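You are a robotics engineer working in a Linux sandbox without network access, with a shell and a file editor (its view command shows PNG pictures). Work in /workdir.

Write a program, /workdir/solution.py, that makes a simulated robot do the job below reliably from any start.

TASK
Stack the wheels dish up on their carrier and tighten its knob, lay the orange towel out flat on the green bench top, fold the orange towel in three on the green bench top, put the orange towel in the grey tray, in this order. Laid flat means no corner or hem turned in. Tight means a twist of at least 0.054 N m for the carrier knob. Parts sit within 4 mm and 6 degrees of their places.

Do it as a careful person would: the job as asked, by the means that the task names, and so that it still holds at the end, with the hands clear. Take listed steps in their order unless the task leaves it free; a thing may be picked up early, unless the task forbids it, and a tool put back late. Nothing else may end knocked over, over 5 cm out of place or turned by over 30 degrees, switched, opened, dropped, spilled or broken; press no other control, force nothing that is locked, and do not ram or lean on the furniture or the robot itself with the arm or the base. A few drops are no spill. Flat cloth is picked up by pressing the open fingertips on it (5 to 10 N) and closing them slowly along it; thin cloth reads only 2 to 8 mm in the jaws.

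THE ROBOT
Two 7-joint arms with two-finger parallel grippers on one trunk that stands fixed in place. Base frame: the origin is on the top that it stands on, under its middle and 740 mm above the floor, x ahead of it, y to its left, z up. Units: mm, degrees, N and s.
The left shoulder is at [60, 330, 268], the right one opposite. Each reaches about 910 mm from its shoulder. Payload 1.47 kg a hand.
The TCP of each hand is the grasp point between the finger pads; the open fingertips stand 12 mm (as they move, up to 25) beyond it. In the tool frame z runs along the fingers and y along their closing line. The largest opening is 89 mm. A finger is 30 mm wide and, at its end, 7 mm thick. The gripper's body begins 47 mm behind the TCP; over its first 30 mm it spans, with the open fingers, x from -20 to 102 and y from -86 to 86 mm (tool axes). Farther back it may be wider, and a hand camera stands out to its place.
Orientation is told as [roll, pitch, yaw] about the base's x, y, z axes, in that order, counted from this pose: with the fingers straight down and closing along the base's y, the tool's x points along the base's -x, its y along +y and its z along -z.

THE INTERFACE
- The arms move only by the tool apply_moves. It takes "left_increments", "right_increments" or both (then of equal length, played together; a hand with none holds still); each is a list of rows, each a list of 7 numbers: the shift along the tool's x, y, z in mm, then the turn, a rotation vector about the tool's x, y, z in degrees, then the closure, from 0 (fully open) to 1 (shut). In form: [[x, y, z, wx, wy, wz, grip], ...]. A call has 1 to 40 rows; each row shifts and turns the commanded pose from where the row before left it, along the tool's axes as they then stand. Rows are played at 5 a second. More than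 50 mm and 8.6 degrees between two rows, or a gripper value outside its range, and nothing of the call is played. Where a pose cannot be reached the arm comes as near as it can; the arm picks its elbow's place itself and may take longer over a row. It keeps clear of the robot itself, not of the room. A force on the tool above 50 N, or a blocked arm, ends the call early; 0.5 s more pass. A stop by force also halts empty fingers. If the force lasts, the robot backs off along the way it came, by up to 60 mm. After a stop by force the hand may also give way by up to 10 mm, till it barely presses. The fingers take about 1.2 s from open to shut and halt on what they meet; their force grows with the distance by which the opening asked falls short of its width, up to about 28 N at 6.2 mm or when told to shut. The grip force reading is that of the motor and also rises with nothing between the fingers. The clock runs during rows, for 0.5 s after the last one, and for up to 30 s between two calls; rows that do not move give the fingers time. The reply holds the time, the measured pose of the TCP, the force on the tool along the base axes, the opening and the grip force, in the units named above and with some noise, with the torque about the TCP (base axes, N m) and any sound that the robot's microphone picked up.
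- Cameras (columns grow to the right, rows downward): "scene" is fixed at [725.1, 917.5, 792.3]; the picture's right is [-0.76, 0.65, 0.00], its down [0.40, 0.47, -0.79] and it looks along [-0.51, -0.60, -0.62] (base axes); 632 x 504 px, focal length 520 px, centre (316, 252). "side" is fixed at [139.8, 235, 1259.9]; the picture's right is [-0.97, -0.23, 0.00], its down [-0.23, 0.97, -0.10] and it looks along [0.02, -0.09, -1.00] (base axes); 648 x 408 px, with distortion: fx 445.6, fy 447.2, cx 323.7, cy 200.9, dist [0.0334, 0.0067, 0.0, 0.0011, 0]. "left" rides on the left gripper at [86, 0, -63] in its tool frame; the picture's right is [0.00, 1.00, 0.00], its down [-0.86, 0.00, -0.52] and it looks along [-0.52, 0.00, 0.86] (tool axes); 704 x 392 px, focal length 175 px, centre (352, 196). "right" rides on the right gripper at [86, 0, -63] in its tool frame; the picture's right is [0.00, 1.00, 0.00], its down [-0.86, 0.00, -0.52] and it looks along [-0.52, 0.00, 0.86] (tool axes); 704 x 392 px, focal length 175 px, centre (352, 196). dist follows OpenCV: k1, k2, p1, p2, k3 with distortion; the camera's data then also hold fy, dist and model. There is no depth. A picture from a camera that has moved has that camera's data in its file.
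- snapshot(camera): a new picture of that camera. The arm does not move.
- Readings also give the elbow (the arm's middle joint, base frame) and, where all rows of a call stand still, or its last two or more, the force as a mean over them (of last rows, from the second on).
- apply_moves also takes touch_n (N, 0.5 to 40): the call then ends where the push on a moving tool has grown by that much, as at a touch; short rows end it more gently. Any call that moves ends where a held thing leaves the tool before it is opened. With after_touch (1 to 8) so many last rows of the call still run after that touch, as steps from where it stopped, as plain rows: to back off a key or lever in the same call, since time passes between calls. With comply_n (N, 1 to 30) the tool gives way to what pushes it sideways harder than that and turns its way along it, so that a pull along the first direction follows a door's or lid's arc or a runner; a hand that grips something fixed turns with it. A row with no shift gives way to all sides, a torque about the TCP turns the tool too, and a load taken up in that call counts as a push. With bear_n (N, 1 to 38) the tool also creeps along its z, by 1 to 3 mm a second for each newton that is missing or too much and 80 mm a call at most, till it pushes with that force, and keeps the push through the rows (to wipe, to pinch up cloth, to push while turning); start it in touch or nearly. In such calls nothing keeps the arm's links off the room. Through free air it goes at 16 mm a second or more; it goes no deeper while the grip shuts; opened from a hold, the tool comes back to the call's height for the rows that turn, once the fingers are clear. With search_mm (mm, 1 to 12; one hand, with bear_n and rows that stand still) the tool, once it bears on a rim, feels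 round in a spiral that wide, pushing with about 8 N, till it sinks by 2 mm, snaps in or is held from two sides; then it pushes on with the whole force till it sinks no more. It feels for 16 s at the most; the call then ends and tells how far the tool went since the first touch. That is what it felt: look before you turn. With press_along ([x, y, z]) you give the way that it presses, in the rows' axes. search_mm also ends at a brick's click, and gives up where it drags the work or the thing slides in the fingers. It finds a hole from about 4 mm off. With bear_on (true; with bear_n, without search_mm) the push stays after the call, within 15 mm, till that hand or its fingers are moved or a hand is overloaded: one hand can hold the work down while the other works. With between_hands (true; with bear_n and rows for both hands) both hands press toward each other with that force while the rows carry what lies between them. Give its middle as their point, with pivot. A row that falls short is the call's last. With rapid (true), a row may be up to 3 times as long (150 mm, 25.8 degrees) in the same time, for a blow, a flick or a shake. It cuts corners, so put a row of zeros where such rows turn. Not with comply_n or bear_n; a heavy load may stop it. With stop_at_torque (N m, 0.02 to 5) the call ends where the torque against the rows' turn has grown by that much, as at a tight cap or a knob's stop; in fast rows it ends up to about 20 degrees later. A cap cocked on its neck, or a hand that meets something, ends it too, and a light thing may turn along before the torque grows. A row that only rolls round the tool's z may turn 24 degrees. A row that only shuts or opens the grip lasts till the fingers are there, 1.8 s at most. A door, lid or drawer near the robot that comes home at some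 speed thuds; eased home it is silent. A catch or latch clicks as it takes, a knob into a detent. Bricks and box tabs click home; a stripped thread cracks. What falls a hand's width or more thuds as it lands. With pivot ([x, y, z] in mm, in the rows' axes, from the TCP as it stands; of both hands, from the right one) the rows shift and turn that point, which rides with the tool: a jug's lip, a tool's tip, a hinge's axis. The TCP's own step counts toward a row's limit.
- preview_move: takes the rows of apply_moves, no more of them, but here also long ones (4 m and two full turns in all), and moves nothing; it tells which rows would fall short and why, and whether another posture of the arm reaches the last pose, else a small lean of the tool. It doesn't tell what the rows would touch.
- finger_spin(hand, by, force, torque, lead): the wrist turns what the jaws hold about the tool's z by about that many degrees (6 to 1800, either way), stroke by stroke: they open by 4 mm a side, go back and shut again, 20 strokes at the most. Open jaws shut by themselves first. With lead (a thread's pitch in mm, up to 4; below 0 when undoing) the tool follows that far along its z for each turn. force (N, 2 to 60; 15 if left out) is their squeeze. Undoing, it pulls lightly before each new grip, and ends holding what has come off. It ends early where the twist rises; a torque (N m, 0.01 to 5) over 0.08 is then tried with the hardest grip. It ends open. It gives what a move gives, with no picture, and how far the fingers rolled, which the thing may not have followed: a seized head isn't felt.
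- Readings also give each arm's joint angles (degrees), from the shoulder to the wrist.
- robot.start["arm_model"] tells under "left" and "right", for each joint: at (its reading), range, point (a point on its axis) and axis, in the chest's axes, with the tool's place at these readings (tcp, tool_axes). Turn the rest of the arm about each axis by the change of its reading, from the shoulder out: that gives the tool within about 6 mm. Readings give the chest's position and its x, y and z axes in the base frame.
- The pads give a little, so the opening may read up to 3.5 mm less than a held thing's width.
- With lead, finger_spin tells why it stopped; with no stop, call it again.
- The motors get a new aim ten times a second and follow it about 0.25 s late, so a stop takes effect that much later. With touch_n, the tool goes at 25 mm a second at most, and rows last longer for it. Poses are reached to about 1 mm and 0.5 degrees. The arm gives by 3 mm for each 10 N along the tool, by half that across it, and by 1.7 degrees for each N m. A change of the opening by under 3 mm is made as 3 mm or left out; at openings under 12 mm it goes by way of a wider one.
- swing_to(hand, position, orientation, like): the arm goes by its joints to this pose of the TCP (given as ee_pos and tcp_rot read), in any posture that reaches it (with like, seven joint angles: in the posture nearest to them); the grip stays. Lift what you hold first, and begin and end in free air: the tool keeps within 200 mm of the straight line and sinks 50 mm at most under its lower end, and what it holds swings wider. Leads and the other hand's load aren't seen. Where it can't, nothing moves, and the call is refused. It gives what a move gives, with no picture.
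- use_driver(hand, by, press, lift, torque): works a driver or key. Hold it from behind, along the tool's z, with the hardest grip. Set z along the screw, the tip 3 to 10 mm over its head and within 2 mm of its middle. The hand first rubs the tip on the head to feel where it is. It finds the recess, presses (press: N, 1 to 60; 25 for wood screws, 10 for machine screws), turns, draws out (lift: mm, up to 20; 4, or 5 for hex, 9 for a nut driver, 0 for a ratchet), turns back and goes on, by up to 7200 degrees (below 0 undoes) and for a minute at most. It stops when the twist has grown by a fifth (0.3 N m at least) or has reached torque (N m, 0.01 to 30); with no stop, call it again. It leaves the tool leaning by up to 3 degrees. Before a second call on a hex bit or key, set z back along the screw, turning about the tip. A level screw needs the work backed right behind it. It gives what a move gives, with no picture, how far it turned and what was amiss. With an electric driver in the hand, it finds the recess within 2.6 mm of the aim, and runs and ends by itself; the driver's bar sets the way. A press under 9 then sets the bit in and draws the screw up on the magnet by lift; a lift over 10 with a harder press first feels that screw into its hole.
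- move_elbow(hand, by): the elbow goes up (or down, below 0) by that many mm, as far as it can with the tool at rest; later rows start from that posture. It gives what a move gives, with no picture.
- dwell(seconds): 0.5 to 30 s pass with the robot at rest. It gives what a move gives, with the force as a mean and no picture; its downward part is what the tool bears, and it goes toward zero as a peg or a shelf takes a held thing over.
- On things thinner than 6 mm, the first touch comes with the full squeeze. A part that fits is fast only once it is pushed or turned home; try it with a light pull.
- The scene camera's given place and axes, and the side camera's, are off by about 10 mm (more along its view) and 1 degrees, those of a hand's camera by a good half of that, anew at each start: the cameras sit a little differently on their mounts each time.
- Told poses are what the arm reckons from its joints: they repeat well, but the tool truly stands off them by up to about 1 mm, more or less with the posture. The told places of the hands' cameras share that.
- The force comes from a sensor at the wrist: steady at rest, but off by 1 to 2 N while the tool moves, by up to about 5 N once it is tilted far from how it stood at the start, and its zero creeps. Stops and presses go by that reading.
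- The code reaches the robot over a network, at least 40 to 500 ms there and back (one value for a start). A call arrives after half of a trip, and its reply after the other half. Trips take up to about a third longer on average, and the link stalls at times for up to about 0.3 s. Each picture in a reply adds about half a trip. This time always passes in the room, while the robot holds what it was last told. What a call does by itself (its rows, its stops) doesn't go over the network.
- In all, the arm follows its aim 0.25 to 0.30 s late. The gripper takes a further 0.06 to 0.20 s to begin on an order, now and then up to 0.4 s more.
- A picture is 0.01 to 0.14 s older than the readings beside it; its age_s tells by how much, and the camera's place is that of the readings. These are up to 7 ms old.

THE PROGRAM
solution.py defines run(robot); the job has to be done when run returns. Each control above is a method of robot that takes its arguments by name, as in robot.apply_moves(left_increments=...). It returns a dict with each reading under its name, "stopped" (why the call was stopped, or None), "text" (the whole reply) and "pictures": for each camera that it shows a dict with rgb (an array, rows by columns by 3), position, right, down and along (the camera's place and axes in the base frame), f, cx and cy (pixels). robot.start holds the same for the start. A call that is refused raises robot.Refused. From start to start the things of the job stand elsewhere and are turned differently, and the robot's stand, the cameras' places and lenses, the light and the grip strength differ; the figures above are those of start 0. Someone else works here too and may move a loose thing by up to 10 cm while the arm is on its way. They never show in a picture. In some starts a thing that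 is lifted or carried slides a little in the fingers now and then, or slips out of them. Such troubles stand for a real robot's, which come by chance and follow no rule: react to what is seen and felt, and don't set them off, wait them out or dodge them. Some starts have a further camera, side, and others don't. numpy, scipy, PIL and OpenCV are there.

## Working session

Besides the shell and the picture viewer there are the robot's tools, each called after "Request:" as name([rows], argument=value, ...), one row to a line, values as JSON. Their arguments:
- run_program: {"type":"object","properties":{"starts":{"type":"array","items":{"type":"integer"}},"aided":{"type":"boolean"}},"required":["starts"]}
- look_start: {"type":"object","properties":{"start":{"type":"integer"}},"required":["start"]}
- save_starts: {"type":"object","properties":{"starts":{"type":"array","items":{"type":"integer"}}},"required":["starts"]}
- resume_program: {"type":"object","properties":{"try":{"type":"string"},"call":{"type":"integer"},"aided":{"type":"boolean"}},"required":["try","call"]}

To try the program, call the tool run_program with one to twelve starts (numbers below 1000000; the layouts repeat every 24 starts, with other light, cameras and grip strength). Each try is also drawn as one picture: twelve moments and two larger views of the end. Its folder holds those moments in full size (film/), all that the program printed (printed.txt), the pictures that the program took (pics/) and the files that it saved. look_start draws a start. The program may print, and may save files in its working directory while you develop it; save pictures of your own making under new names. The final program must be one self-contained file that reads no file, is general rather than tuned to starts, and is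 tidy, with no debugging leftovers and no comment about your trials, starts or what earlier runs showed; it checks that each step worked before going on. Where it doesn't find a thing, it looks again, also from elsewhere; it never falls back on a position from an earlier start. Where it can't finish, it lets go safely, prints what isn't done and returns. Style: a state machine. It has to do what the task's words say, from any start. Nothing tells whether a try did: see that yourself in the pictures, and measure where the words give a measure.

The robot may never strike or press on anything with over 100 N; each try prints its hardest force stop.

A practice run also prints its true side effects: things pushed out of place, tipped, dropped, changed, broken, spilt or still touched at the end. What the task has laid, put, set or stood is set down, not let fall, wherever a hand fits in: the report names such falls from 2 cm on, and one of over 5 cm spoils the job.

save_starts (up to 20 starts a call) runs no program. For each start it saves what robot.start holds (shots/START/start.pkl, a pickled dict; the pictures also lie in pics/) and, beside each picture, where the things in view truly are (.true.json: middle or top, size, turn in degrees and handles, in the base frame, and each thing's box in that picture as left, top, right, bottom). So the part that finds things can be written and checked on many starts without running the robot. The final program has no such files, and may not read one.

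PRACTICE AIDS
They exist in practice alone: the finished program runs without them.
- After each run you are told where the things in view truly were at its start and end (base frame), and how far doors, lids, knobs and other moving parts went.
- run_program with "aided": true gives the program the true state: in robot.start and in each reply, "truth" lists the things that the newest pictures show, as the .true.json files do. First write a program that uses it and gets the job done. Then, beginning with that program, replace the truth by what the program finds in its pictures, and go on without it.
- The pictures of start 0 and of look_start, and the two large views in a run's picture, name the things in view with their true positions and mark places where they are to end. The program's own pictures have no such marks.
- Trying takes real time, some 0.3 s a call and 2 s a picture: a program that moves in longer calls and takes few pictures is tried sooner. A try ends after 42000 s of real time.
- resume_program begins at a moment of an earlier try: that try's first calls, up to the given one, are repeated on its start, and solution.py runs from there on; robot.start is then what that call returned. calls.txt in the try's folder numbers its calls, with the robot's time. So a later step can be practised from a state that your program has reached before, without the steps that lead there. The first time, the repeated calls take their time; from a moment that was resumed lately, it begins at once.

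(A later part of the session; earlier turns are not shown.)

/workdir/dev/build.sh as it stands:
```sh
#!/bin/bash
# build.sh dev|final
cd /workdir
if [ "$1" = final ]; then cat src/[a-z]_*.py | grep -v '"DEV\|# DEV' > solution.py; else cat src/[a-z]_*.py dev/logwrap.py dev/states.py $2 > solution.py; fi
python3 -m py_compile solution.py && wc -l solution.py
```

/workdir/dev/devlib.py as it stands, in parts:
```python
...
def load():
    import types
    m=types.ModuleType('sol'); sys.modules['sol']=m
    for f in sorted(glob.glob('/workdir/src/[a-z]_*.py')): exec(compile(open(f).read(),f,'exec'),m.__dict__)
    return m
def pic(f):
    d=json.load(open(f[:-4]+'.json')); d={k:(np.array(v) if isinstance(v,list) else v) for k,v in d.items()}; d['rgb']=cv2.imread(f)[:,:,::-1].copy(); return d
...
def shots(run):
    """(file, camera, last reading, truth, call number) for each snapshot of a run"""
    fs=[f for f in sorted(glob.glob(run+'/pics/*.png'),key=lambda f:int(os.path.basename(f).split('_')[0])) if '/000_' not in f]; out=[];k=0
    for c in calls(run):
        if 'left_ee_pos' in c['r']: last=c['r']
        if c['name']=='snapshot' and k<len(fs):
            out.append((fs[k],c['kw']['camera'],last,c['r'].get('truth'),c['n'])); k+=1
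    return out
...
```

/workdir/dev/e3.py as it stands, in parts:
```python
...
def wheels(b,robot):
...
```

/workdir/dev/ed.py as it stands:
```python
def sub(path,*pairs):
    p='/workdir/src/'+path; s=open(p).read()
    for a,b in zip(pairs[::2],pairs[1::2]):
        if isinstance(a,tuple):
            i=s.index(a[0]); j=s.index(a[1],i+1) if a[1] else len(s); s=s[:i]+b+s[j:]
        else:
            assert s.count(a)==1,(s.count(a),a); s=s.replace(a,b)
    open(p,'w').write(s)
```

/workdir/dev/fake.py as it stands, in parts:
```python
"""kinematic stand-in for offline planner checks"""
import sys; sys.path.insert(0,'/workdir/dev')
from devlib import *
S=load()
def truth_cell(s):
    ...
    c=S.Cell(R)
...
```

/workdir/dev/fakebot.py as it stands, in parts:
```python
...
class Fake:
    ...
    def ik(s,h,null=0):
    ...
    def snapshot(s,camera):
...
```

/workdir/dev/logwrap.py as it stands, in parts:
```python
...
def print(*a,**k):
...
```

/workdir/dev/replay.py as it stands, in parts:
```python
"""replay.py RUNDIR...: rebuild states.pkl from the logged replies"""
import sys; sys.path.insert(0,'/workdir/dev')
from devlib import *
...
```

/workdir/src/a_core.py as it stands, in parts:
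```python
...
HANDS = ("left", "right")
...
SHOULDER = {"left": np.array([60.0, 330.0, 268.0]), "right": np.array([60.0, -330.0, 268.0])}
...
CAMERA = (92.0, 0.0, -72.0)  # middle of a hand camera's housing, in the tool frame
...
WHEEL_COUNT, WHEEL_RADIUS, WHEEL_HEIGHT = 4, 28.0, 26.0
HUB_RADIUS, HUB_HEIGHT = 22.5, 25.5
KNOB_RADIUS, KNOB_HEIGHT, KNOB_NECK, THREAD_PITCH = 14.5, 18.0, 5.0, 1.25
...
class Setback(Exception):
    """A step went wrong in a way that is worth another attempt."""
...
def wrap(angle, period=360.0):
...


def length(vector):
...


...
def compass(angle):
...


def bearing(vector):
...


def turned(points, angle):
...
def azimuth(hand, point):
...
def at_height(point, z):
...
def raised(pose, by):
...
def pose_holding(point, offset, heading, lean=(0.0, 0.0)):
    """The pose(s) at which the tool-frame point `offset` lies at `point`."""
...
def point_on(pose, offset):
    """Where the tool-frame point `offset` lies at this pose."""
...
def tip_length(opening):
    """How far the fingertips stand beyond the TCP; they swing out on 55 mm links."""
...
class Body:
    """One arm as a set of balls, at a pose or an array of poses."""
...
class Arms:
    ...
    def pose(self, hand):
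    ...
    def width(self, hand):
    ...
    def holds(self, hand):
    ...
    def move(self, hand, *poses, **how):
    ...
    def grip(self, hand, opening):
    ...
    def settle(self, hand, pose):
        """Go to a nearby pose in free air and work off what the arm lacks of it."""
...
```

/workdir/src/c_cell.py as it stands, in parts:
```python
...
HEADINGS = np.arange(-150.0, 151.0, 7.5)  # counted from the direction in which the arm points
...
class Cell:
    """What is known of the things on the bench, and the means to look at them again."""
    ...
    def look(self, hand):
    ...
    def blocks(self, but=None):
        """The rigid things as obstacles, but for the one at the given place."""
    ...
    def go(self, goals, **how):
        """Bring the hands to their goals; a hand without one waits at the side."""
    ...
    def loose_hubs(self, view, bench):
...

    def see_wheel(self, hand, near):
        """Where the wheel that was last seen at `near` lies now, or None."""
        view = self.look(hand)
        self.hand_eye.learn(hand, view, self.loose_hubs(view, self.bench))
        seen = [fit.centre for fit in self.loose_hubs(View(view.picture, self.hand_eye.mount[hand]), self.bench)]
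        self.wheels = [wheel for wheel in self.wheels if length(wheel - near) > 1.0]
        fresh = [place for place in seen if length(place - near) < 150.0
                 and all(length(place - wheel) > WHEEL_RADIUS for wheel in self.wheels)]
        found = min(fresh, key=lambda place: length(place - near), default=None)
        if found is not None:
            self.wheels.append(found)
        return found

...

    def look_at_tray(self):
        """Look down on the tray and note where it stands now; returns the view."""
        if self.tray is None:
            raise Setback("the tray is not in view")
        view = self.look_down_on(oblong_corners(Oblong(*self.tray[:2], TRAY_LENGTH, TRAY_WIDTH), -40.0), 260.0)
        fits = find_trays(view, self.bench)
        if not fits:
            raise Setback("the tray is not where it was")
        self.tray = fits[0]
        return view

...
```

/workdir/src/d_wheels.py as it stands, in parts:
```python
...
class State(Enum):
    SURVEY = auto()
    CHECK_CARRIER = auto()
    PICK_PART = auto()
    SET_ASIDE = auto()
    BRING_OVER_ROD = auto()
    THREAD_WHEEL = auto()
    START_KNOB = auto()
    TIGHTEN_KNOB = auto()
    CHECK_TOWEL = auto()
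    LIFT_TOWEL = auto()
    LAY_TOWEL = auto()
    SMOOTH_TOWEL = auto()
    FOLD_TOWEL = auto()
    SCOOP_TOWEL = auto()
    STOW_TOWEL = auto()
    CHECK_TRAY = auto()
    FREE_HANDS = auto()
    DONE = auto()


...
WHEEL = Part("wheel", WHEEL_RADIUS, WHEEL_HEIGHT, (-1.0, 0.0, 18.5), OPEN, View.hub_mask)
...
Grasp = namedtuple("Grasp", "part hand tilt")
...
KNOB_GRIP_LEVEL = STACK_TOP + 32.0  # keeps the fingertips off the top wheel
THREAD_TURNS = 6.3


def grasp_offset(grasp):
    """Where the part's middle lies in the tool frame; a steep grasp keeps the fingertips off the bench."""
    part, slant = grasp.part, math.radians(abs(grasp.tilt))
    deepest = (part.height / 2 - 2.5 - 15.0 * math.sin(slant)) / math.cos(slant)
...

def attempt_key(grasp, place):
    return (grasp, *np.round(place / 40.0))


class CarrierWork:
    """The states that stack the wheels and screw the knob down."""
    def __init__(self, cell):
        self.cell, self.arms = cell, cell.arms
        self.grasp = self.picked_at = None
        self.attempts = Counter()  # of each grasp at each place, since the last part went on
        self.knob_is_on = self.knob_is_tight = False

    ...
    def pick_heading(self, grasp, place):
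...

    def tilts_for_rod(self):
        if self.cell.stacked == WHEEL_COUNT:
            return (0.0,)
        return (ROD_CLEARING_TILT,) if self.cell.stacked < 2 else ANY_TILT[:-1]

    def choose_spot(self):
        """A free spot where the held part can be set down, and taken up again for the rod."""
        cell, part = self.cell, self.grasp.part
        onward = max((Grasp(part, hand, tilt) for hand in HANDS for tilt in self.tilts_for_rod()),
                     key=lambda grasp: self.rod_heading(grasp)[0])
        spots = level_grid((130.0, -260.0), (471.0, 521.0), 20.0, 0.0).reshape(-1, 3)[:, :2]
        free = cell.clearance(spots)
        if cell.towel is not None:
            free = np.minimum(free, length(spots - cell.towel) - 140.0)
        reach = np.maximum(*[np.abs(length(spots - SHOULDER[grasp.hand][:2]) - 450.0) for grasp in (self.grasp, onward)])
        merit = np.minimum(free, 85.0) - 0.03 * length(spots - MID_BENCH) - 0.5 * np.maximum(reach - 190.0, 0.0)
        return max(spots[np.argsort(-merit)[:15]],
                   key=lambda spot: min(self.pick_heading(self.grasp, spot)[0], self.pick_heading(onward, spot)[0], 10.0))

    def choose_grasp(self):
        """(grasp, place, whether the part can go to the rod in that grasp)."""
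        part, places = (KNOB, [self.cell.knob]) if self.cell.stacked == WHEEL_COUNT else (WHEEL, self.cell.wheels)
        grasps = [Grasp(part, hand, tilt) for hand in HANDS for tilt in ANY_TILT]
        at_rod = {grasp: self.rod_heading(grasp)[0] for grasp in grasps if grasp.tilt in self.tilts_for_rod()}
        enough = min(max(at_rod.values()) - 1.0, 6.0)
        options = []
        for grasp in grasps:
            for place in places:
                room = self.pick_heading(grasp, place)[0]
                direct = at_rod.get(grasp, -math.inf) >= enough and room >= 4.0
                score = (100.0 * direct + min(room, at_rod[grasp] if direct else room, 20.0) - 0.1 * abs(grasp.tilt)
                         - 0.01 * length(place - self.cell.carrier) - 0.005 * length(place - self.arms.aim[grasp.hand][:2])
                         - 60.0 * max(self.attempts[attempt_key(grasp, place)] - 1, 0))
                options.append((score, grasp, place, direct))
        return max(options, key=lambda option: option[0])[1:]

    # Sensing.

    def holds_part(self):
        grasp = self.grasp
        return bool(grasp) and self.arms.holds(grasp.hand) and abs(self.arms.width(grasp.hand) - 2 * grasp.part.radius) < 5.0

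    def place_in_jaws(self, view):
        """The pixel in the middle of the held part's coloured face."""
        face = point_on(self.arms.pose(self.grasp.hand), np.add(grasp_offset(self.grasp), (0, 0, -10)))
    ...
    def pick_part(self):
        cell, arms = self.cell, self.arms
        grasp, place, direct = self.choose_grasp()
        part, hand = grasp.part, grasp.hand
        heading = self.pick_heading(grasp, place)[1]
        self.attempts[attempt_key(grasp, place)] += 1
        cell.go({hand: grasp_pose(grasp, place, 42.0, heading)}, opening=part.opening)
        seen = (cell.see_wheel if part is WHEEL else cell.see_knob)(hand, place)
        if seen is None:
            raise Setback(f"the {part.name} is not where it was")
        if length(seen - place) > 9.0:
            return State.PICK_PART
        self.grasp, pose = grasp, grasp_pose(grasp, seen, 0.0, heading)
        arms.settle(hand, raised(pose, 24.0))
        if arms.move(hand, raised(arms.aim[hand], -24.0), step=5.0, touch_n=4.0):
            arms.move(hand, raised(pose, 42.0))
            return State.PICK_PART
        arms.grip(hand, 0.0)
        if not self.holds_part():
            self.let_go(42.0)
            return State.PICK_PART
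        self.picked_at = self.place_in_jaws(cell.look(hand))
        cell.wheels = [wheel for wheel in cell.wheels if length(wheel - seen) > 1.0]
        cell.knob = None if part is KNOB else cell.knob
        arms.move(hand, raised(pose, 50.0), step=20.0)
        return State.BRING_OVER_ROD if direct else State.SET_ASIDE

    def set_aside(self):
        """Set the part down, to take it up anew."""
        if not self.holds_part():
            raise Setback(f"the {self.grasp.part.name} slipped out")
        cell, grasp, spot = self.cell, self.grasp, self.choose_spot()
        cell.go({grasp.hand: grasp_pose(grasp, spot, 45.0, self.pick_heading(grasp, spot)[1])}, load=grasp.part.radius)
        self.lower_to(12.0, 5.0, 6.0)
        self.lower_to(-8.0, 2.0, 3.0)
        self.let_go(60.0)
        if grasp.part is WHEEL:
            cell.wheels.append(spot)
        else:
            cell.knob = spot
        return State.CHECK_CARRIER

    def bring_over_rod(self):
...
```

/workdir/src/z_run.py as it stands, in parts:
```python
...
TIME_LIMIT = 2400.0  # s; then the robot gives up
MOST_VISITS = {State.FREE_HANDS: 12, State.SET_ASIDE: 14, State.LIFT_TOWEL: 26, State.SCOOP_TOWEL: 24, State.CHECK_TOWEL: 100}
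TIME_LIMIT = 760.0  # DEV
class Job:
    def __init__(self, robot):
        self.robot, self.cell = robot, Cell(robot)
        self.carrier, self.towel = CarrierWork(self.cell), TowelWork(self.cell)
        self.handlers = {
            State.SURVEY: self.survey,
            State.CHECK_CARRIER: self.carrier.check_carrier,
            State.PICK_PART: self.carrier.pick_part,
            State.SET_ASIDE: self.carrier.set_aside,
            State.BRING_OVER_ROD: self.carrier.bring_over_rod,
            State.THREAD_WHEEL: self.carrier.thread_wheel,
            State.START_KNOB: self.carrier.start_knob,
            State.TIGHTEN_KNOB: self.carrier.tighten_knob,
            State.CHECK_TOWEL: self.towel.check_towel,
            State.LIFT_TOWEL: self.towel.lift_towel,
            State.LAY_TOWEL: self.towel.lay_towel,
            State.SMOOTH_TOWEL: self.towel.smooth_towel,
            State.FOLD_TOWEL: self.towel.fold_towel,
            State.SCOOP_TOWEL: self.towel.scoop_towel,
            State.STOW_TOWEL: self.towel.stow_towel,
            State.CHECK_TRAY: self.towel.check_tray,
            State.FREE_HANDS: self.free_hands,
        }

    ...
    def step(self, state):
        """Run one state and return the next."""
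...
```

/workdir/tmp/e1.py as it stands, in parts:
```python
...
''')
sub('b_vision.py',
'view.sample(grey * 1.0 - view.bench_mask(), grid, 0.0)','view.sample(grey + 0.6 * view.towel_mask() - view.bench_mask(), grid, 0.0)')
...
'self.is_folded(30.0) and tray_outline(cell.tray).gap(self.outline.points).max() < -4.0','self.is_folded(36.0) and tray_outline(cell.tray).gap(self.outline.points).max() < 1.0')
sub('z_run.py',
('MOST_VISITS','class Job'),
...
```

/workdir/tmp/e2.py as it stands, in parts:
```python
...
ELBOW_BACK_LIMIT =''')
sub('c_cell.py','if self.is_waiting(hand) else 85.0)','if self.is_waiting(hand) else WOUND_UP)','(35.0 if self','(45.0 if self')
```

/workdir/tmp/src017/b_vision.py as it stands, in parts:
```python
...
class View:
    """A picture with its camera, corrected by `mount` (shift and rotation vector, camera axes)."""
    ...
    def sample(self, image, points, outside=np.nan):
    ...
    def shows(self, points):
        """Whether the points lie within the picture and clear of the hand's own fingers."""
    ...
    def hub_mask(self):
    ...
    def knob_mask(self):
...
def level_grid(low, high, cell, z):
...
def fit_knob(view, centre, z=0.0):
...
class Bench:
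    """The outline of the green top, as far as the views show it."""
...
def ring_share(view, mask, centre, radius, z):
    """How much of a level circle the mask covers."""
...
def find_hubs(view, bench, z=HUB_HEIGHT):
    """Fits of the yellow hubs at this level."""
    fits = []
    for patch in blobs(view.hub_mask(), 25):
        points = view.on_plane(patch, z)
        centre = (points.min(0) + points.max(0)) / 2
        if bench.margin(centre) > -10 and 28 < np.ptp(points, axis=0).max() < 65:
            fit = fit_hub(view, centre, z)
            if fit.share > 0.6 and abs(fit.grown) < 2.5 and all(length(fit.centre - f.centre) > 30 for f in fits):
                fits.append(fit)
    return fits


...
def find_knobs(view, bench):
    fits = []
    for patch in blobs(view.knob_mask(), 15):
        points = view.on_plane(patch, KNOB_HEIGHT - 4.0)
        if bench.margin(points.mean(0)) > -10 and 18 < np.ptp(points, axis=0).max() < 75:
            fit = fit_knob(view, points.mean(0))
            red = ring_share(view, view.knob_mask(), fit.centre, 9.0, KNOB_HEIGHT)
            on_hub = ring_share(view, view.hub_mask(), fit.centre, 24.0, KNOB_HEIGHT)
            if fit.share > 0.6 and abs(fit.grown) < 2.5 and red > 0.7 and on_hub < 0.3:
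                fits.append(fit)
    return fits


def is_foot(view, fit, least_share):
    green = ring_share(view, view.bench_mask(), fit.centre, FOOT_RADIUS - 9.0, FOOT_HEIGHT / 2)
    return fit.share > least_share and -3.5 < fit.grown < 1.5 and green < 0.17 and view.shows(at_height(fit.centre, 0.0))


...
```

View /workdir/tmp/b.png

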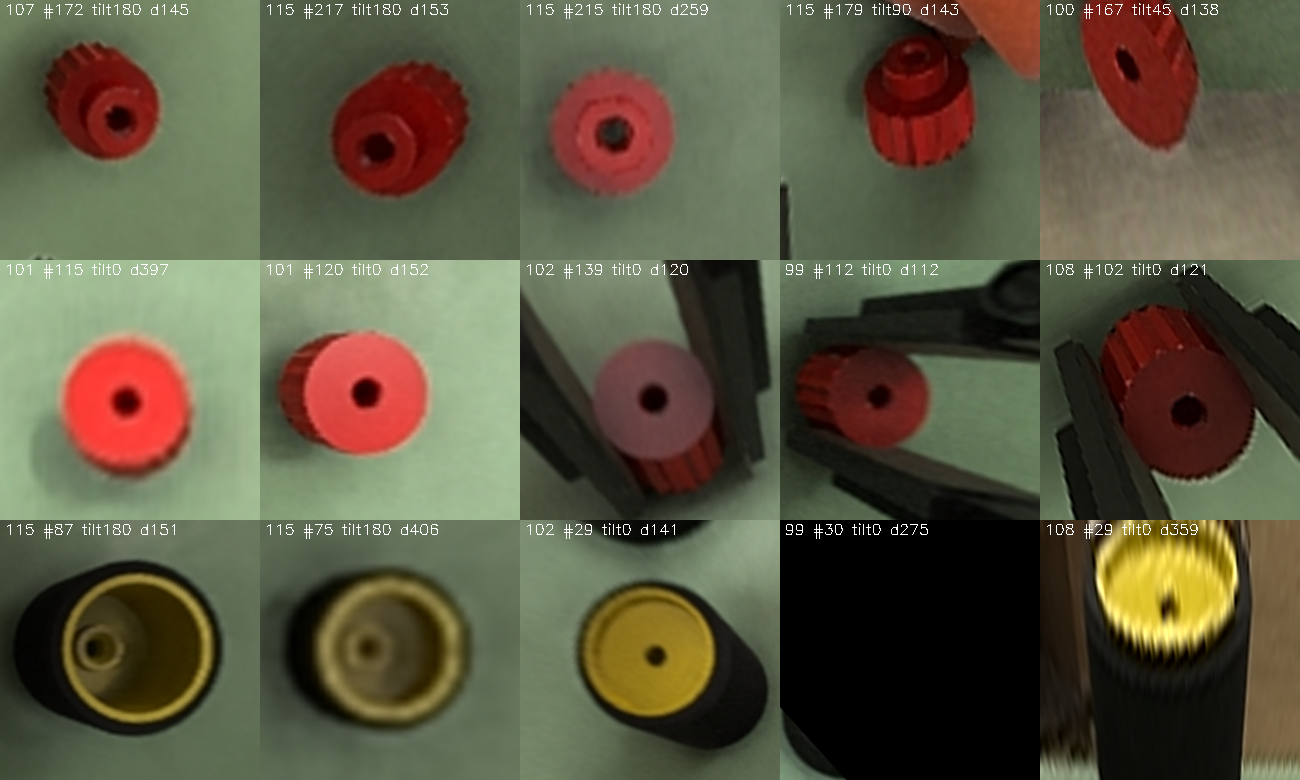

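```bash
cd /workdir; python3 - <<'E'
import sys; sys.path.insert(0,'/workdir/dev')
from ed import sub
sub('b_vision.py',
'fit.share > 0.6 and abs(fit.grown) < 2.5 and all(length','fit.share > 0.6 and -2.5 < fit.grown < 3.4 and all(length',
('            red = ring_share(view, view.knob_mask(), fit.centre, 9.0','def is_foot'),
'''            red = ring_share(view, view.knob_mask(), fit.centre, 8.0, KNOB_HEIGHT - 4.0)
            on_hub = ring_share(view, view.hub_mask(), fit.centre, 24.0, KNOB_HEIGHT)
            if fit.share > 0.45 and -4.5 < fit.grown < 2.5 and red > 0.7 and on_hub < 0.3:
                fits.append(fit)
    return fits


def wheel_topple(view, centre):
    """By how many quarter turns a wheel is off dish up: the dish is bright, its hollow back is shaded."""
    yellow = view.red + view.green - 2 * view.blue
    rim = max(ring_share(view, yellow, centre, radius, HUB_HEIGHT) for radius in (20.0, 21.0, 22.0, 23.0))
    return 0 if ring_share(view, yellow, centre, 15.0, HUB_HEIGHT) > 0.83 * rim else 2


def knob_topple(view, centre):
    """By how many quarter turns the knob is off upright, going by where its bore lies in a slanting view."""
    places = level_grid(centre - 10.0, centre + 10.1, 0.5, KNOB_HEIGHT)
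    red = view.sample(view.red, places, 0.0)
    around = cv2.morphologyEx(red, cv2.MORPH_CLOSE, cv2.getStructuringElement(cv2.MORPH_ELLIPSE, (19, 19)))
    light = cv2.GaussianBlur(red / (around + 1.0), (0, 0), 2.0)
    beyond, beside = turned(places.reshape(-1, 3)[light.argmin(), :2] - centre, -bearing(centre - view.position[:2]))
    print("DEV bore", np.round([beyond, beside], 1), light.min().round(2))
    if light.min() > 0.7 or abs(beside) > 2.0 or not -3.0 < beyond < 4.5:
        return 1
    return 2 if beyond > 0.7 else 0


''')
sub('c_cell.py',
'''    def see_wheel(self, hand, near):
        """Where the wheel that was last seen at `near` lies now, or None."""
        view = self.look(hand)
''','''    def see_wheel(self, hand, near):
        """Where the wheel that was last seen at `near` lies now, and by how many quarter turns it has toppled."""
        view = self.look(hand)
''',
('        seen = [fit.centre for fit in self.loose_hubs(View(','    def look_at_tray'),
'''        view = View(view.picture, self.hand_eye.mount[hand])
        self.wheels = [wheel for wheel in self.wheels if length(wheel - near) > 1.0]
        fresh = [fit.centre for fit in self.loose_hubs(view, self.bench) if length(fit.centre - near) < 150.0
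                 and all(length(fit.centre - wheel) > WHEEL_RADIUS for wheel in self.wheels)]
        if not fresh:
            raise Setback("the wheel is not where it was")
        self.wheels.append(min(fresh, key=lambda place: length(place - near)))
        return self.wheels[-1], wheel_topple(view, self.wheels[-1])

    def see_knob(self, hand, near):
        view = self.look(hand)
        self.knob = min((fit.centre for fit in find_knobs(view, self.bench)), key=lambda place: length(place - near), default=None)
        if self.knob is None:
            raise Setback("the knob is not where it was")
        return self.knob, knob_topple(view, self.knob)

    def forget(self, place):
        """Take the loose part at this place off the plan of the bench."""
        self.wheels = [wheel for wheel in self.wheels if length(wheel - place) > 1.0]
        if self.knob is not None and length(self.knob - place) < 1.0:
            self.knob = None

''')
sub('d_wheels.py',
'    SET_ASIDE = auto()\n','    TURN_OVER = auto()\n    SET_ASIDE = auto()\n',
'''THREAD_TURNS = 6.3
''','''THREAD_TURNS = 6.3
TURNING_TILTS = np.linspace(-52.0, 33.0, 5)

# A loose part that is not upright: by how many quarter turns, and the bearing of its axis if that is known.
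Toppled = namedtuple("Toppled", "part place quarters axis", defaults=(None,))
''',
'''def attempt_key(grasp''','''def quarter_turn(part, place, heading, is_lying):
    """The poses that tip a part a quarter turn about the closing line, held by the corners of the fingertips."""
    flat, slant = part.height / 2, math.radians(-TURNING_TILTS[0])
    before, after = (part.radius, flat) if is_lying else (flat, part.radius)
    to_corner = min((before - 2.5 - 3.5 * math.cos(slant)) / math.sin(slant), 15.0)
    offset = (to_corner - 15.0, 0.0, tip_length(2 * part.radius) - 3.5)
    heights = (before, *[part.radius + 12.0] * 3, after + 6.0)
    return np.stack([pose_holding(at_height(place, z), offset, heading, compass(heading) * tilt)
                     for z, tilt in zip(heights, TURNING_TILTS)])


def attempt_key(grasp''',
'''        self.grasp = self.picked_at = None
''','''        self.grasp = self.picked_at = self.toppled = None
''',
'''    def tilts_for_rod(self):''','''    def plan_turn(self, toppled):
        """(room, hand, heading) for turning a part over where it lies; the wrist swings best across the arm."""
        options = []
        for hand in HANDS:
            headings = azimuth(hand, toppled.place) + HEADINGS
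            poses = np.concatenate([quarter_turn(toppled.part, toppled.place, headings, is_lying) for is_lying in (False, True)])
            room = Body(hand, poses, toppled.part.opening).room(self.cell.blocks(but=toppled.place)).min(0)
            if toppled.axis is not None:
                room -= np.maximum(np.abs(wrap(headings - toppled.axis, 180.0)) - 15.0, 0.0)
            if self.cell.towel is not None:
                room = np.minimum(room, length(point_on(poses[-1], CAMERA)[:, :2] - self.cell.towel) - 120.0)
            score = np.minimum(room, 6.0) - 0.1 * np.abs(np.abs(HEADINGS) - 105.0)
            score -= 0.02 * abs(length(toppled.place - SHOULDER[hand][:2]) - 450.0)
            options.append((score.max(), room[score.argmax()], hand, headings[score.argmax()]))
        return max(options)[1:]

    def tilts_for_rod(self):''',
('        return max(spots[np.argsort(-merit)[:15]],','    def choose_grasp'),
'''
        def room(spot):
            turning = self.plan_turn(self.toppled._replace(place=spot, axis=None))[0] + 5.0 if self.toppled else math.inf
            return min(self.pick_heading(self.grasp, spot)[0], self.pick_heading(onward, spot)[0], turning, 10.0)

        return max(spots[np.argsort(-merit)[:15]], key=room)

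''',
('                options.append((score, grasp, place, direct))','    # Sensing.'),
'''                options += [(score, grasp, place, direct)] * int(room > -12.0)
        if not options:
            raise Setback(f"the {part.name} is out of reach")
        return max(options, key=lambda option: option[0])[1:]

''',
'''        return bool(grasp) and self.arms.holds(grasp.hand) and abs(self.arms.width(grasp.hand) - 2 * grasp.part.radius) < 5.0
''','''        least = grasp and (grasp.part.height if self.toppled else 2 * grasp.part.radius)
        return bool(grasp) and self.arms.holds(grasp.hand) and least - 5.0 < self.arms.width(grasp.hand) < 2 * grasp.part.radius + 5.0
''',
('        seen = (cell.see_wheel if part is WHEEL','        self.grasp, pose = grasp, grasp_pose'),
'''        seen, quarters = (cell.see_wheel if part is WHEEL else cell.see_knob)(hand, place)
        if length(seen - place) > 9.0:
            return State.PICK_PART
        axis = self.toppled.axis if self.toppled and quarters == 1 else None
        self.toppled = Toppled(part, seen, quarters, axis) if quarters else None
        if self.toppled and (part is WHEEL or grasp.tilt == 0.0) and self.plan_turn(self.toppled)[0] > 0.0:
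            return State.TURN_OVER
''',
('        cell.wheels = [wheel for wheel in cell.wheels if length(wheel - seen)','    def set_aside'),
'''        cell.forget(seen)
        arms.move(hand, raised(pose, 50.0), step=20.0)
        return State.BRING_OVER_ROD if direct and not self.toppled else State.SET_ASIDE

    def turn_over(self):
        """Tip a toppled part on by quarter turns, setting it down between the open jaws after each."""
        arms, (part, place, quarters, _) = self.arms, self.toppled
        _, hand, heading = self.plan_turn(self.toppled)
        self.grasp, self.toppled = Grasp(part, hand, 0.0), None
        turns = [quarter_turn(part, place, heading, is_lying) for is_lying in (False, True)[-quarters:]]
        print("DEV turn", hand, round(heading - azimuth(hand, place)), quarters, place.round())
        self.cell.go({hand: raised(turns[0][0], 45.0)}, opening=part.opening)
        self.attempts.clear()
        for poses in turns:
            arms.settle(hand, raised(poses[0], 30.0 if poses is turns[0] else 8.0))
            arms.move(hand, raised(arms.aim[hand], poses[0][2] - arms.pose(hand)[2]), step=4.0, touch_n=4.0)
            arms.grip(hand, 0.0)
            print("DEV turn width", arms.width(hand))
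            if not self.holds_part():
                self.toppled = Toppled(part, place, 1, heading + 90.0)
                break
            if arms.move(hand, raised(poses[0], 12.0), *poses[1:], step=10.0, turn=6.0):
                break
            arms.move(hand, raised(poses[-1], -9.0), step=1.5, touch_n=3.0)
            arms.move(hand, arms.aim[hand], raised(poses[2], -6.0), opening=2 * part.radius + 14.0)
        arms.move(hand, arms.aim[hand], raised(arms.aim[hand], 50.0), opening=part.opening, step=25.0)
        return State.CHECK_CARRIER

''')
sub('z_run.py','''            State.SET_ASIDE: self''','''            State.TURN_OVER: self.carrier.turn_over,
            State.SET_ASIDE: self''',
'MOST_VISITS = {State.FREE_HANDS: 12, State.SET_ASIDE: 14, State.LIFT_TOWEL: 26, State.SCOOP_TOWEL: 24, State.CHECK_TOWEL: 100}',
'''MOST_VISITS = {State.FREE_HANDS: 12, State.SET_ASIDE: 14, State.TURN_OVER: 14, State.TIGHTEN_KNOB: 6,
               State.LIFT_TOWEL: 26, State.SCOOP_TOWEL: 24, State.CHECK_TOWEL: 100}''')
E
cat > tmp/fp.py <<'E'
import sys; sys.path.insert(0,'/workdir/dev')
from devlib import *
S=load(); S.print=lambda *a:None
class B:
    def margin(s,p): return 50
from collections import Counter
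K=Counter(); 
for run in sorted(glob.glob('/workdir/runs/017_start*')):
    st=run+'/states.pkl'
    if not os.path.exists(st): continue
    f=open(st,'rb'); L=[]
    while True:
        try: L.append(pickle.load(f))
        except EOFError: break
    M={k[1]:np.array(v[1]) for k,v in L[-1]['cell']['hand_eye'][2]['mount'][2]}
    bench=S.Bench.__new__(S.Bench)
    for k,v in L[1]['cell']['bench'][2].items(): setattr(bench,k,np.array(v[1]))
    hov={s['n'] for s in L if s['state']=='PICK_PART'}; first=min([s['n'] for s in L if s['state']=='CHECK_TOWEL']+[999])
    prev=0
    for f,cam,last,tr,n in shots(run):
        is_h=any(prev<=h<n for h in hov); prev=n
        if n>first: break
        v=S.View(pic(f),M[cam]); T=[t for t in tr if 'centre' in t]
        for name,finder,top in(('carrier knob',S.find_knobs,S.knob_topple),('dish wheel',S.find_hubs,S.wheel_topple)):
            fits=finder(v,bench); tt=[t for t in T if t['name']==name]
            for fit in fits:
                t=min(tt,key=lambda t:S.length(t['centre'][:2]-fit.centre),default=None); e=S.length(t['centre'][:2]-fit.centre) if t else 999
                if e>25 or t['centre'][2]>20:
                    K[name,'false']+=1
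                    if name[0]=='c': print('false',run[-9:],n,name,fit.centre.round(),round(fit.share,2),round(fit.grown,1),t and t['centre'])
                    continue
                K[name,'ok']+=1
                if is_h and S.length(v.position-t['centre'])<200 and v.shows(np.array(t['centre'])):
                    q=top(v,fit.centre); K[name,t['tilt'],q]+=1
                    if t['tilt']>5 or q: print(run[-9:],n,name,t['tilt'],q,'err',(fit.centre-t['centre'][:2]).round(1))
print(K)
E
time python3 tmp/fp.py
```

```text
_start100 167 carrier knob 45 1 err [-2.9  0.6]
_start107 172 carrier knob 180 2 err [3.9 3.4]
false _start107 210 carrier knob [230. -55.] 1.0 2.0 [258.0, 128.0, 125.0]
false _start107 226 carrier knob [154.  18.] 0.56 0.2 [258.0, 128.0, 125.0]
false _start107 227 carrier knob [153. 206.] 0.78 0.8 [258.0, 128.0, 125.0]
false _start107 266 carrier knob [156.  19.] 0.52 2.0 [258.0, 128.0, 125.0]
false _start107 267 carrier knob [155. 206.] 0.59 1.6 [258.0, 128.0, 125.0]
false _start107 278 carrier knob [170. -13.] 0.87 0.8 [258.0, 128.0, 125.0]
false _start107 307 carrier knob [152.  18.] 0.69 0.1 [258.0, 128.0, 125.0]
false _start107 308 carrier knob [153. 207.] 0.72 1.0 [258.0, 128.0, 125.0]
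false _start107 319 carrier knob [168. -12.] 0.89 0.8 [258.0, 128.0, 125.0]
_start115 87 dish wheel 180 2 err [0.4 0.7]
false _start115 100 carrier knob [216. 162.] 1.0 -0.4 None
_start115 179 carrier knob 90 1 err [-3.9  0.8]
_start115 217 carrier knob 180 2 err [ 4.  -2.5]
false _start115 238 carrier knob [173. 109.] 0.98 2.3 [271.0, 58.0, 125.0]
false _start115 257 carrier knob [ 191. -127.] 0.8 0.6 [271.0, 59.0, 125.0]
false _start115 269 carrier knob [ 244. -165.] 1.0 2.4 [271.0, 59.0, 125.0]
false _start115 284 carrier knob [174. 111.] 1.0 2.4 [271.0, 59.0, 125.0]
false _start115 295 carrier knob [ 191. -126.] 0.84 0.5 [271.0, 59.0, 125.0]
false _start115 331 carrier knob [ 190. -125.] 0.8 0.6 [271.0, 59.0, 125.0]
false 7_start98 100 carrier knob [145.  45.] 1.0 -3.4 None
false 7_start98 101 carrier knob [147.  55.] 1.0 -2.0 None
false 7_start98 107 carrier knob [145.  51.] 1.0 -1.8 None
false 7_start98 108 carrier knob [148.  54.] 1.0 -2.6 None
false 7_start98 110 carrier knob [148.  53.] 1.0 -1.0 None
false 7_start98 123 carrier knob [146.  53.] 0.79 -0.7 None
false 7_start98 124 carrier knob [148.  53.] 1.0 -1.4 None
false 7_start98 126 carrier knob [144.  54.] 1.0 -2.2 None
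false 7_start98 127 carrier knob [152.  46.] 0.52 -1.1 None
false 7_start98 129 carrier knob [148.  53.] 1.0 -0.6 None
false 7_start98 131 carrier knob [147.  53.] 0.7 -1.5 None
Counter({('dish wheel', 'ok'): 705, ('carrier knob', 'ok'): 300, ('dish wheel', 'false'): 68, ('dish wheel', 0, 0): 56, ('carrier knob', 'false'): 27, ('carrier knob', 0, 0): 18, ('carrier knob', 180, 2): 2, ('carrier knob', 45, 1): 1, ('dish wheel', 180, 2): 1, ('carrier knob', 90, 1): 1})
real	0m12.218s
user	0m12.034s
sys	0m0.762s
```

```bash
cd /workdir; python3 - <<'E'
import sys; sys.path.insert(0,'/workdir/dev')
from ed import sub
sub('c_cell.py','''        return self.knob, knob_topple(view, self.knob)
''','''        quarters = knob_topple(view, self.knob)
        if quarters == 2:
            self.knob = fit_knob(view, self.knob, -KNOB_NECK).centre
        return self.knob, quarters
''')
sub('d_wheels.py','''            cell.knob = spot
        return State.CHECK_CARRIER''','''            cell.knob = spot
        self.toppled = None
        return State.CHECK_CARRIER''')
E
cat > dev/x11.py <<'E'
def _parts(robot,label):
    T=[t for cam in ('scene',) for t in robot.snapshot(camera=cam).get('truth') or [] if t['name'] in('dish wheel','carrier knob')]
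    print('X',label,robot.n,[(t['name'][-5:],t.get('tilt'),np.round(t['centre']).astype(int).tolist()) for t in T if t['centre'][2]<30 and (t.get('tilt',0)>3 or 'knob' in t['name'])])
def _run(robot):
    """tips a wheel and the knob over on purpose, then lets the program put them right"""
    job=Job(robot); cw=job.carrier; cell=job.cell; state=State.SURVEY; rng=np.random.default_rng(int(abs(robot.start['right_ee_pos'][0])*10))
    todo={'wheel':2,'knob':int(rng.integers(1,3))}; sw,sk=cell.see_wheel,cell.see_knob
    def lie(f,name):
        def g(hand,near):
            seen,q=f(hand,near); print('X sees',name,q); return seen,(q or todo.get(name,0))
        return g
    Cell.see_wheel=staticmethod(lie(sw,'wheel')); Cell.see_knob=staticmethod(lie(sk,'knob'))
    for k in range(70):
        print('DEV',state.name,robot.n,cell.arms.reading['clock'],cell.stacked,cell.carrier)
        if state is State.TURN_OVER: todo.pop(cw.toppled.part.name,None)
        new=job.step(state)
        if state is State.TURN_OVER: _parts(robot,'after turn')
        state=new
        if state is State.CHECK_TOWEL or cell.arms.reading['clock']>_LIMIT: break
_LIMIT=620
E
dev/build.sh dev dev/x11.py; cat dev/fakebot.py | head -80; cat dev/dry.py | head -40
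```

```text
2321 solution.py
"""kinematic dry run of the towel states (no physics): catches coding errors and reach trouble"""
import sys,time; sys.path.insert(0,'/workdir/dev')
from fake import *
from scipy.spatial.transform import Rotation as Rot
class Fake:
    Refused=RuntimeError; state=""
    def __init__(s,c,start):
        s.c=c; s.start=start; s.n=0; s.t=0; s.L=c.arms.linkage; s.q={h:np.array(start[h+'_joint angles'],float) for h in S.HANDS}
        s.p={h:c.arms.aim[h][:3].copy() for h in S.HANDS}; s.R={h:S.axes_of(c.arms.aim[h]) for h in S.HANDS}; s.w={h:88.9 for h in S.HANDS}; s.warn=set()
        s.rng={h:np.array(start['arm_model'][h]['range']) for h in S.HANDS}
    def ik(s,h,null=0):
        for k in range(4):
            P,A,t,R=s.L[h].frames(s.q[h]); e=np.r_[s.p[h]-t,Rot.from_matrix(s.R[h]@R.T).as_rotvec()]; J=np.vstack([np.cross(A,t-P).T,A.T]); Ji=np.linalg.pinv(J)
            g=np.r_[np.cross(A[:3],P[3]-P[:3])[:,2],0,0,0,0]; d=(np.eye(7)-Ji@J)@g
            s.q[h]+=np.degrees(Ji@e).clip(-30,30)+null*np.clip(d/20,-2,2)
        if np.linalg.norm(e[:3])>5: s.warn.add(f'{h} unreachable {s.state}')
        for j in np.flatnonzero((s.q[h]<s.rng[h][:,0])|(s.q[h]>s.rng[h][:,1])): s.warn.add(f'{h} joint{j+1} {s.state}')
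    def reply(s,stop=None):
        s.n+=1; r=dict(stopped=stop,clock=round(s.t))
        for h in S.HANDS:
            r.update({h+'_ee_pos':list(s.p[h]),h+'_tcp_rot':Rot.from_matrix(s.R[h]*[-1,1,-1]).as_euler('xyz',degrees=True),h+'_gripper_width':max(s.w[h],8. if s.state in('SCOOP_TOWEL','STOW_TOWEL') else 2.),h+'_contact_force':[0,0,6. if s.p[h][2]<45 else 0],h+'_joint angles':list(s.q[h])})
        return r
    def dwell(s,seconds): return s.reply()
    def move_elbow(s,hand,by):
        for k in range(15): s.ik(hand,1)
        s.el=getattr(s,'el',0)+1; return s.reply()
    def swing_to(s,hand,position,orientation,like):
        s.q[hand]=np.array(like,float); s.p[hand]=np.array(position); s.R[hand]=Rot.from_euler('xyz',orientation,degrees=True).as_matrix()*[-1,1,-1]
        w=set(s.warn)
        for k in range(4): s.ik(hand)
        s.warn=w|{'swing '+s.state}; return s.reply()
    def apply_moves(s,**k):
        rows={h:k[h+'_increments'] for h in S.HANDS if h+'_increments' in k}; n=len(next(iter(rows.values()))); s.t+=.8; f=3 if k.get('rapid') else 1
        for i in range(n):
            s.t+=.2
            for h,r in rows.items():
                r=np.array(r[i]); assert np.linalg.norm(r[:3])<=50*f and np.linalg.norm(r[3:6])<=8.6*f,r
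                s.p[h]+=s.R[h]@r[:3]; s.R[h]=s.R[h]@Rot.from_rotvec(r[3:6],degrees=True).as_matrix(); s.w[h]=88.9*(1-r[6]); s.ik(h)
            if k.get('touch_n')==2 and np.linalg.norm(s.p['left']-s.p['right'])>230: return s.reply('force')
        return s.reply()
    def snapshot(s,camera):
        if s.state=="SCOOP_TOWEL" and s.w[camera]<5: keep,s.poly=s.poly,s.poly*0.01; r=s.snap(camera); s.poly=keep; return r
        return s.snap(camera)
    def snap(s,camera):
        if camera=='scene': return
        s.n+=1; R=s.R[camera]; d=dict(position=s.p[camera]+R@[86,0,-63],right=R[:,1],down=R@[-.856,0,-.517],along=R@[-.517,0,.856],f=175,cx=352,cy=196,rgb=np.zeros((392,704,3),np.uint8))
        v=S.View(d); im=d['rgb']; im[:]=(110,160,120); t=s.c.tray
        for P,z,col in((S.oblong_corners(S.Oblong(t.centre,t.angle,330,200))[[0,2,3,1]],25,(120,120,120)),(s.poly,2,(190,80,40))):
            cv2.fillPoly(im,[(v.project(np.c_[P,np.full(len(P),z)])*16).astype(np.int32)],col,cv2.LINE_AA,4)
        return dict(pictures={camera:d})
import sys; sys.path.insert(0,'/workdir/dev')
from fakebot import *
KEEP={k:v for k,v in vars(S.TowelWork).items() if callable(v)}
V=json.load(open('/workdir/tmp/towelviews.json'))
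for st in map(int,sys.argv[2:]):
    if 'X' in os.environ:
        for k,v in KEEP.items(): setattr(S.TowelWork,k,v)
        os.environ['ST']=str(st); S._os=os; exec(open(os.environ['X']).read(),S.__dict__)
    c=truth_cell(st); c.wheels=[]; c.knob=None; c.stacked=4; F=Fake(c,c.robot.start); c.robot=c.arms.robot=F; T=S.TowelWork(c); log=[]
    S.print=(lambda *a:print(*a)) if sys.argv[1]=='v' else (lambda *a:log.append(a[1]) if a[0]=='DEV carry' else log.append('D%d/%d'%a[2:]) if a[0]=='DEV drag' else log.append('F%d/%d/%d'%a[1:4]) if a[0]=='DEV fold' else log.append('S'+' '.join(map(str,a[1:]))) if a[0]=='DEV stow' else log.append(a[1]) if a[0]=='DEV side' else None)
    F.poly=S.Outline(S.View(pic(V[str(st)])),c.towel).points if str(st) in V else np.array([t for t in c.truth if 'towel' in t['name']][0]['corners'])[:,:2]
    state=S.State.CHECK_TOWEL; R=lambda o:S.oblong_corners(o,1.5)[[0,2,3,1]]; t0=time.time()
    for k in range(40):
        F.state=state.name
        try: new=getattr(T,state.name.lower())()
        except S.Setback as e:
            print(st,state.name,e); tb=e.__traceback__
            while tb.tb_next: tb=tb.tb_next
            L=tb.tb_frame.f_locals
            if 'late' in L:
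                print('WHY',c.arms.aim,L['goals'],{h:round(v[0]) for h,v in L['late'].items()},{h:round(v[0]) for h,v in L.get('early',{}).items()})
                for h,v in {**L['late'],**L.get('early',{})}.items(): b=S.Body(h,v[1],L['wide'][h]); print(h,b.room(c.blocks()).round(),b.gap_to(L['now'][S.OTHER[h]]).round())
            break
        if state.name=='LAY_TOWEL': F.poly=R(S.choose_site(c,357.,255.))
        if state.name=='FOLD_TOWEL': F.poly=R(S.Oblong(c.towel,T.shape.angle,258,119))
        if state.name=='STOW_TOWEL': F.poly=R(S.Oblong(c.tray.centre,c.tray.angle,255,119))
        state=new
        if state.name=='DONE': break
    print(st,state.name,k,'calls',F.n,'elbows',getattr(F,'el',0),'t %.0f cpu %.0f'%(F.t,time.time()-t0),' '.join(map(str,log)),F.warn or '',flush=True)
```

```bash
cd /workdir; cat > tmp/dturn.py <<'E'
import sys; sys.path.insert(0,'/workdir/dev')
from fakebot import *
S.print=lambda *a:None
for st in range(20):
    out=[]
    c=truth_cell(st)
    for part,place in [(S.WHEEL,w) for w in c.wheels]+[(S.KNOB,c.knob)]:
        c=truth_cell(st); F=Fake(c,c.robot.start); c.robot=c.arms.robot=F; W=S.CarrierWork(c); W.holds_part=lambda:True; c.go({})
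        W.toppled=S.Toppled(part,place,2); t0=time.time(); room,hand,heading=W.plan_turn(W.toppled)
        if room<=0: out.append('(%d)'%room); continue
        Q=[]; ik=F.ik
        def rec(h,null=0):
            ik(h,null)
            if h==hand and F.p[h][2]<70: Q.append(F.q[h].copy())
        F.ik=rec
        try: W.turn_over()
        except S.Setback as e: out.append('ERR '+str(e)); continue
        Q=np.array(Q); out.append('%s%d/%d dq%d j6:%d'%(hand[0],heading-S.azimuth(hand,place),room,np.abs(np.diff(Q,axis=0)).max(),Q[:,5].min())+(str(F.warn) if F.warn else '')+'E'*getattr(F,'el',0))
    print(st,' | '.join(out))
E
time python3 tmp/dturn.py
```

```text
0 l-105/8 dq14 j6:29 | l105/7 dq14 j6:26 | l-90/5 dq15 j6:27 | (-38) | l-112/3 dq20 j6:21
1 l-105/5 dq18 j6:24 | l105/8 dq14 j6:28 | (-13) | r-105/8 dq13 j6:26E | (-35)
2 (-15) | l-105/8 dq14 j6:27 | (-47) | l-105/6 dq17 j6:26 | (-4)
3 l-105/8 dq13 j6:31 | l105/8 dq14 j6:27 | r-105/10 dq10 j6:31E | (-14) | (-9)
4 r-105/6 dq14 j6:25E | l-105/6 dq16 j6:25 | (-41) | l105/7 dq14 j6:28 | l105/10 dq10 j6:34
5 l90/5 dq15 j6:26 | (-29) | l-90/4 dq14 j6:29 | l112/0 dq16 j6:22E | (-83)
6 r67/8 dq19 j6:27EE | l-105/10 dq10 j6:34 | l-105/8 dq14 j6:28 | r105/9 dq11 j6:35 | r112/3 dq9 j6:40
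7 r-105/5 dq10 j6:29{'swing '}E | r22/6 dq62 j6:-1{'swing '}EE | (-10) | (0) | l-105/8 dq13 j6:30{'swing '}
8 (-26) | l105/5 dq17 j6:25{'swing '} | (-42) | r105/9 dq11 j6:32 | (-5)
9 l-105/5 dq28 j6:23{'swing '}E | l112/5 dq13 j6:24{'swing '}E | l-105/7 dq11 j6:34{'swing '} | r22/4 dq62 j6:-5{'right joint7 ', 'swing '}E | r105/6 dq15 j6:28{'swing '}
10 r-105/10 dq10 j6:32E | r0/4 dq44 j6:-59{'swing '}E | r-105/9 dq11 j6:29E | (-29) | l105/6 dq16 j6:23{'swing '}
11 r-105/8 dq12 j6:26E | r-105/8 dq9 j6:32E | l-105/7 dq15 j6:27 | (-1) | r-112/6 dq11 j6:24E
12 l-105/6 dq9 j6:33 | l-97/6 dq15 j6:25 | l-105/9 dq12 j6:29 | l-105/3 dq17 j6:22 | l-104/10 dq10 j6:32
13 l-105/7 dq15 j6:28 | (-14) | l-22/13 dq43 j6:3 | l-90/6 dq13 j6:27E | r-105/7 dq13 j6:24E
14 l-105/7 dq13 j6:29 | l-105/10 dq10 j6:32 | (-36) | r15/15 dq78 j6:-145{'right joint7 ', 'right unreachable ', 'right joint6 ', 'swing ', 'right joint4 '}EEEEEEE | r-105/10 dq9 j6:40E
15 r105/5 dq11 j6:35{'swing '} | l-105/9 dq12 j6:31 | (-14) | (-11) | r75/3 dq15 j6:25{'swing '}
16 r52/4 dq12 j6:20{'swing '}E | (-19) | l-112/2 dq23 j6:21{'swing '} | (-19) | l-105/0 dq15 j6:21{'swing '}E
17 (-73) | l-105/7 dq16 j6:27{'swing '} | l90/1 dq19 j6:29{'swing ', 'left joint7 '}EE | l-97/6 dq19 j6:23{'swing '} | (-22)
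18 l-105/7 dq16 j6:28 | l-105/8 dq13 j6:30 | l112/4 dq17 j6:23 | l-97/6 dq16 j6:25 | (-75)
19 l105/10 dq10 j6:32 | l-90/7 dq14 j6:26{'left joint7 '}E | (-48) | l105/7 dq12 j6:29 | l-90/5 dq15 j6:25
real	0m18.287s
user	0m18.110s
sys	0m0.155s
```

```bash
cd /workdir; python3 - <<'E'
import sys; sys.path.insert(0,'/workdir/dev')
from ed import sub
sub('d_wheels.py','''            if toppled.axis is not None:
                room -=''','''            room -= np.maximum(60.0 - np.abs(HEADINGS), 0.0)
            if toppled.axis is not None:
                room -=''')
E
dev/build.sh dev dev/x11.py
```

```text
2322 solution.py
```

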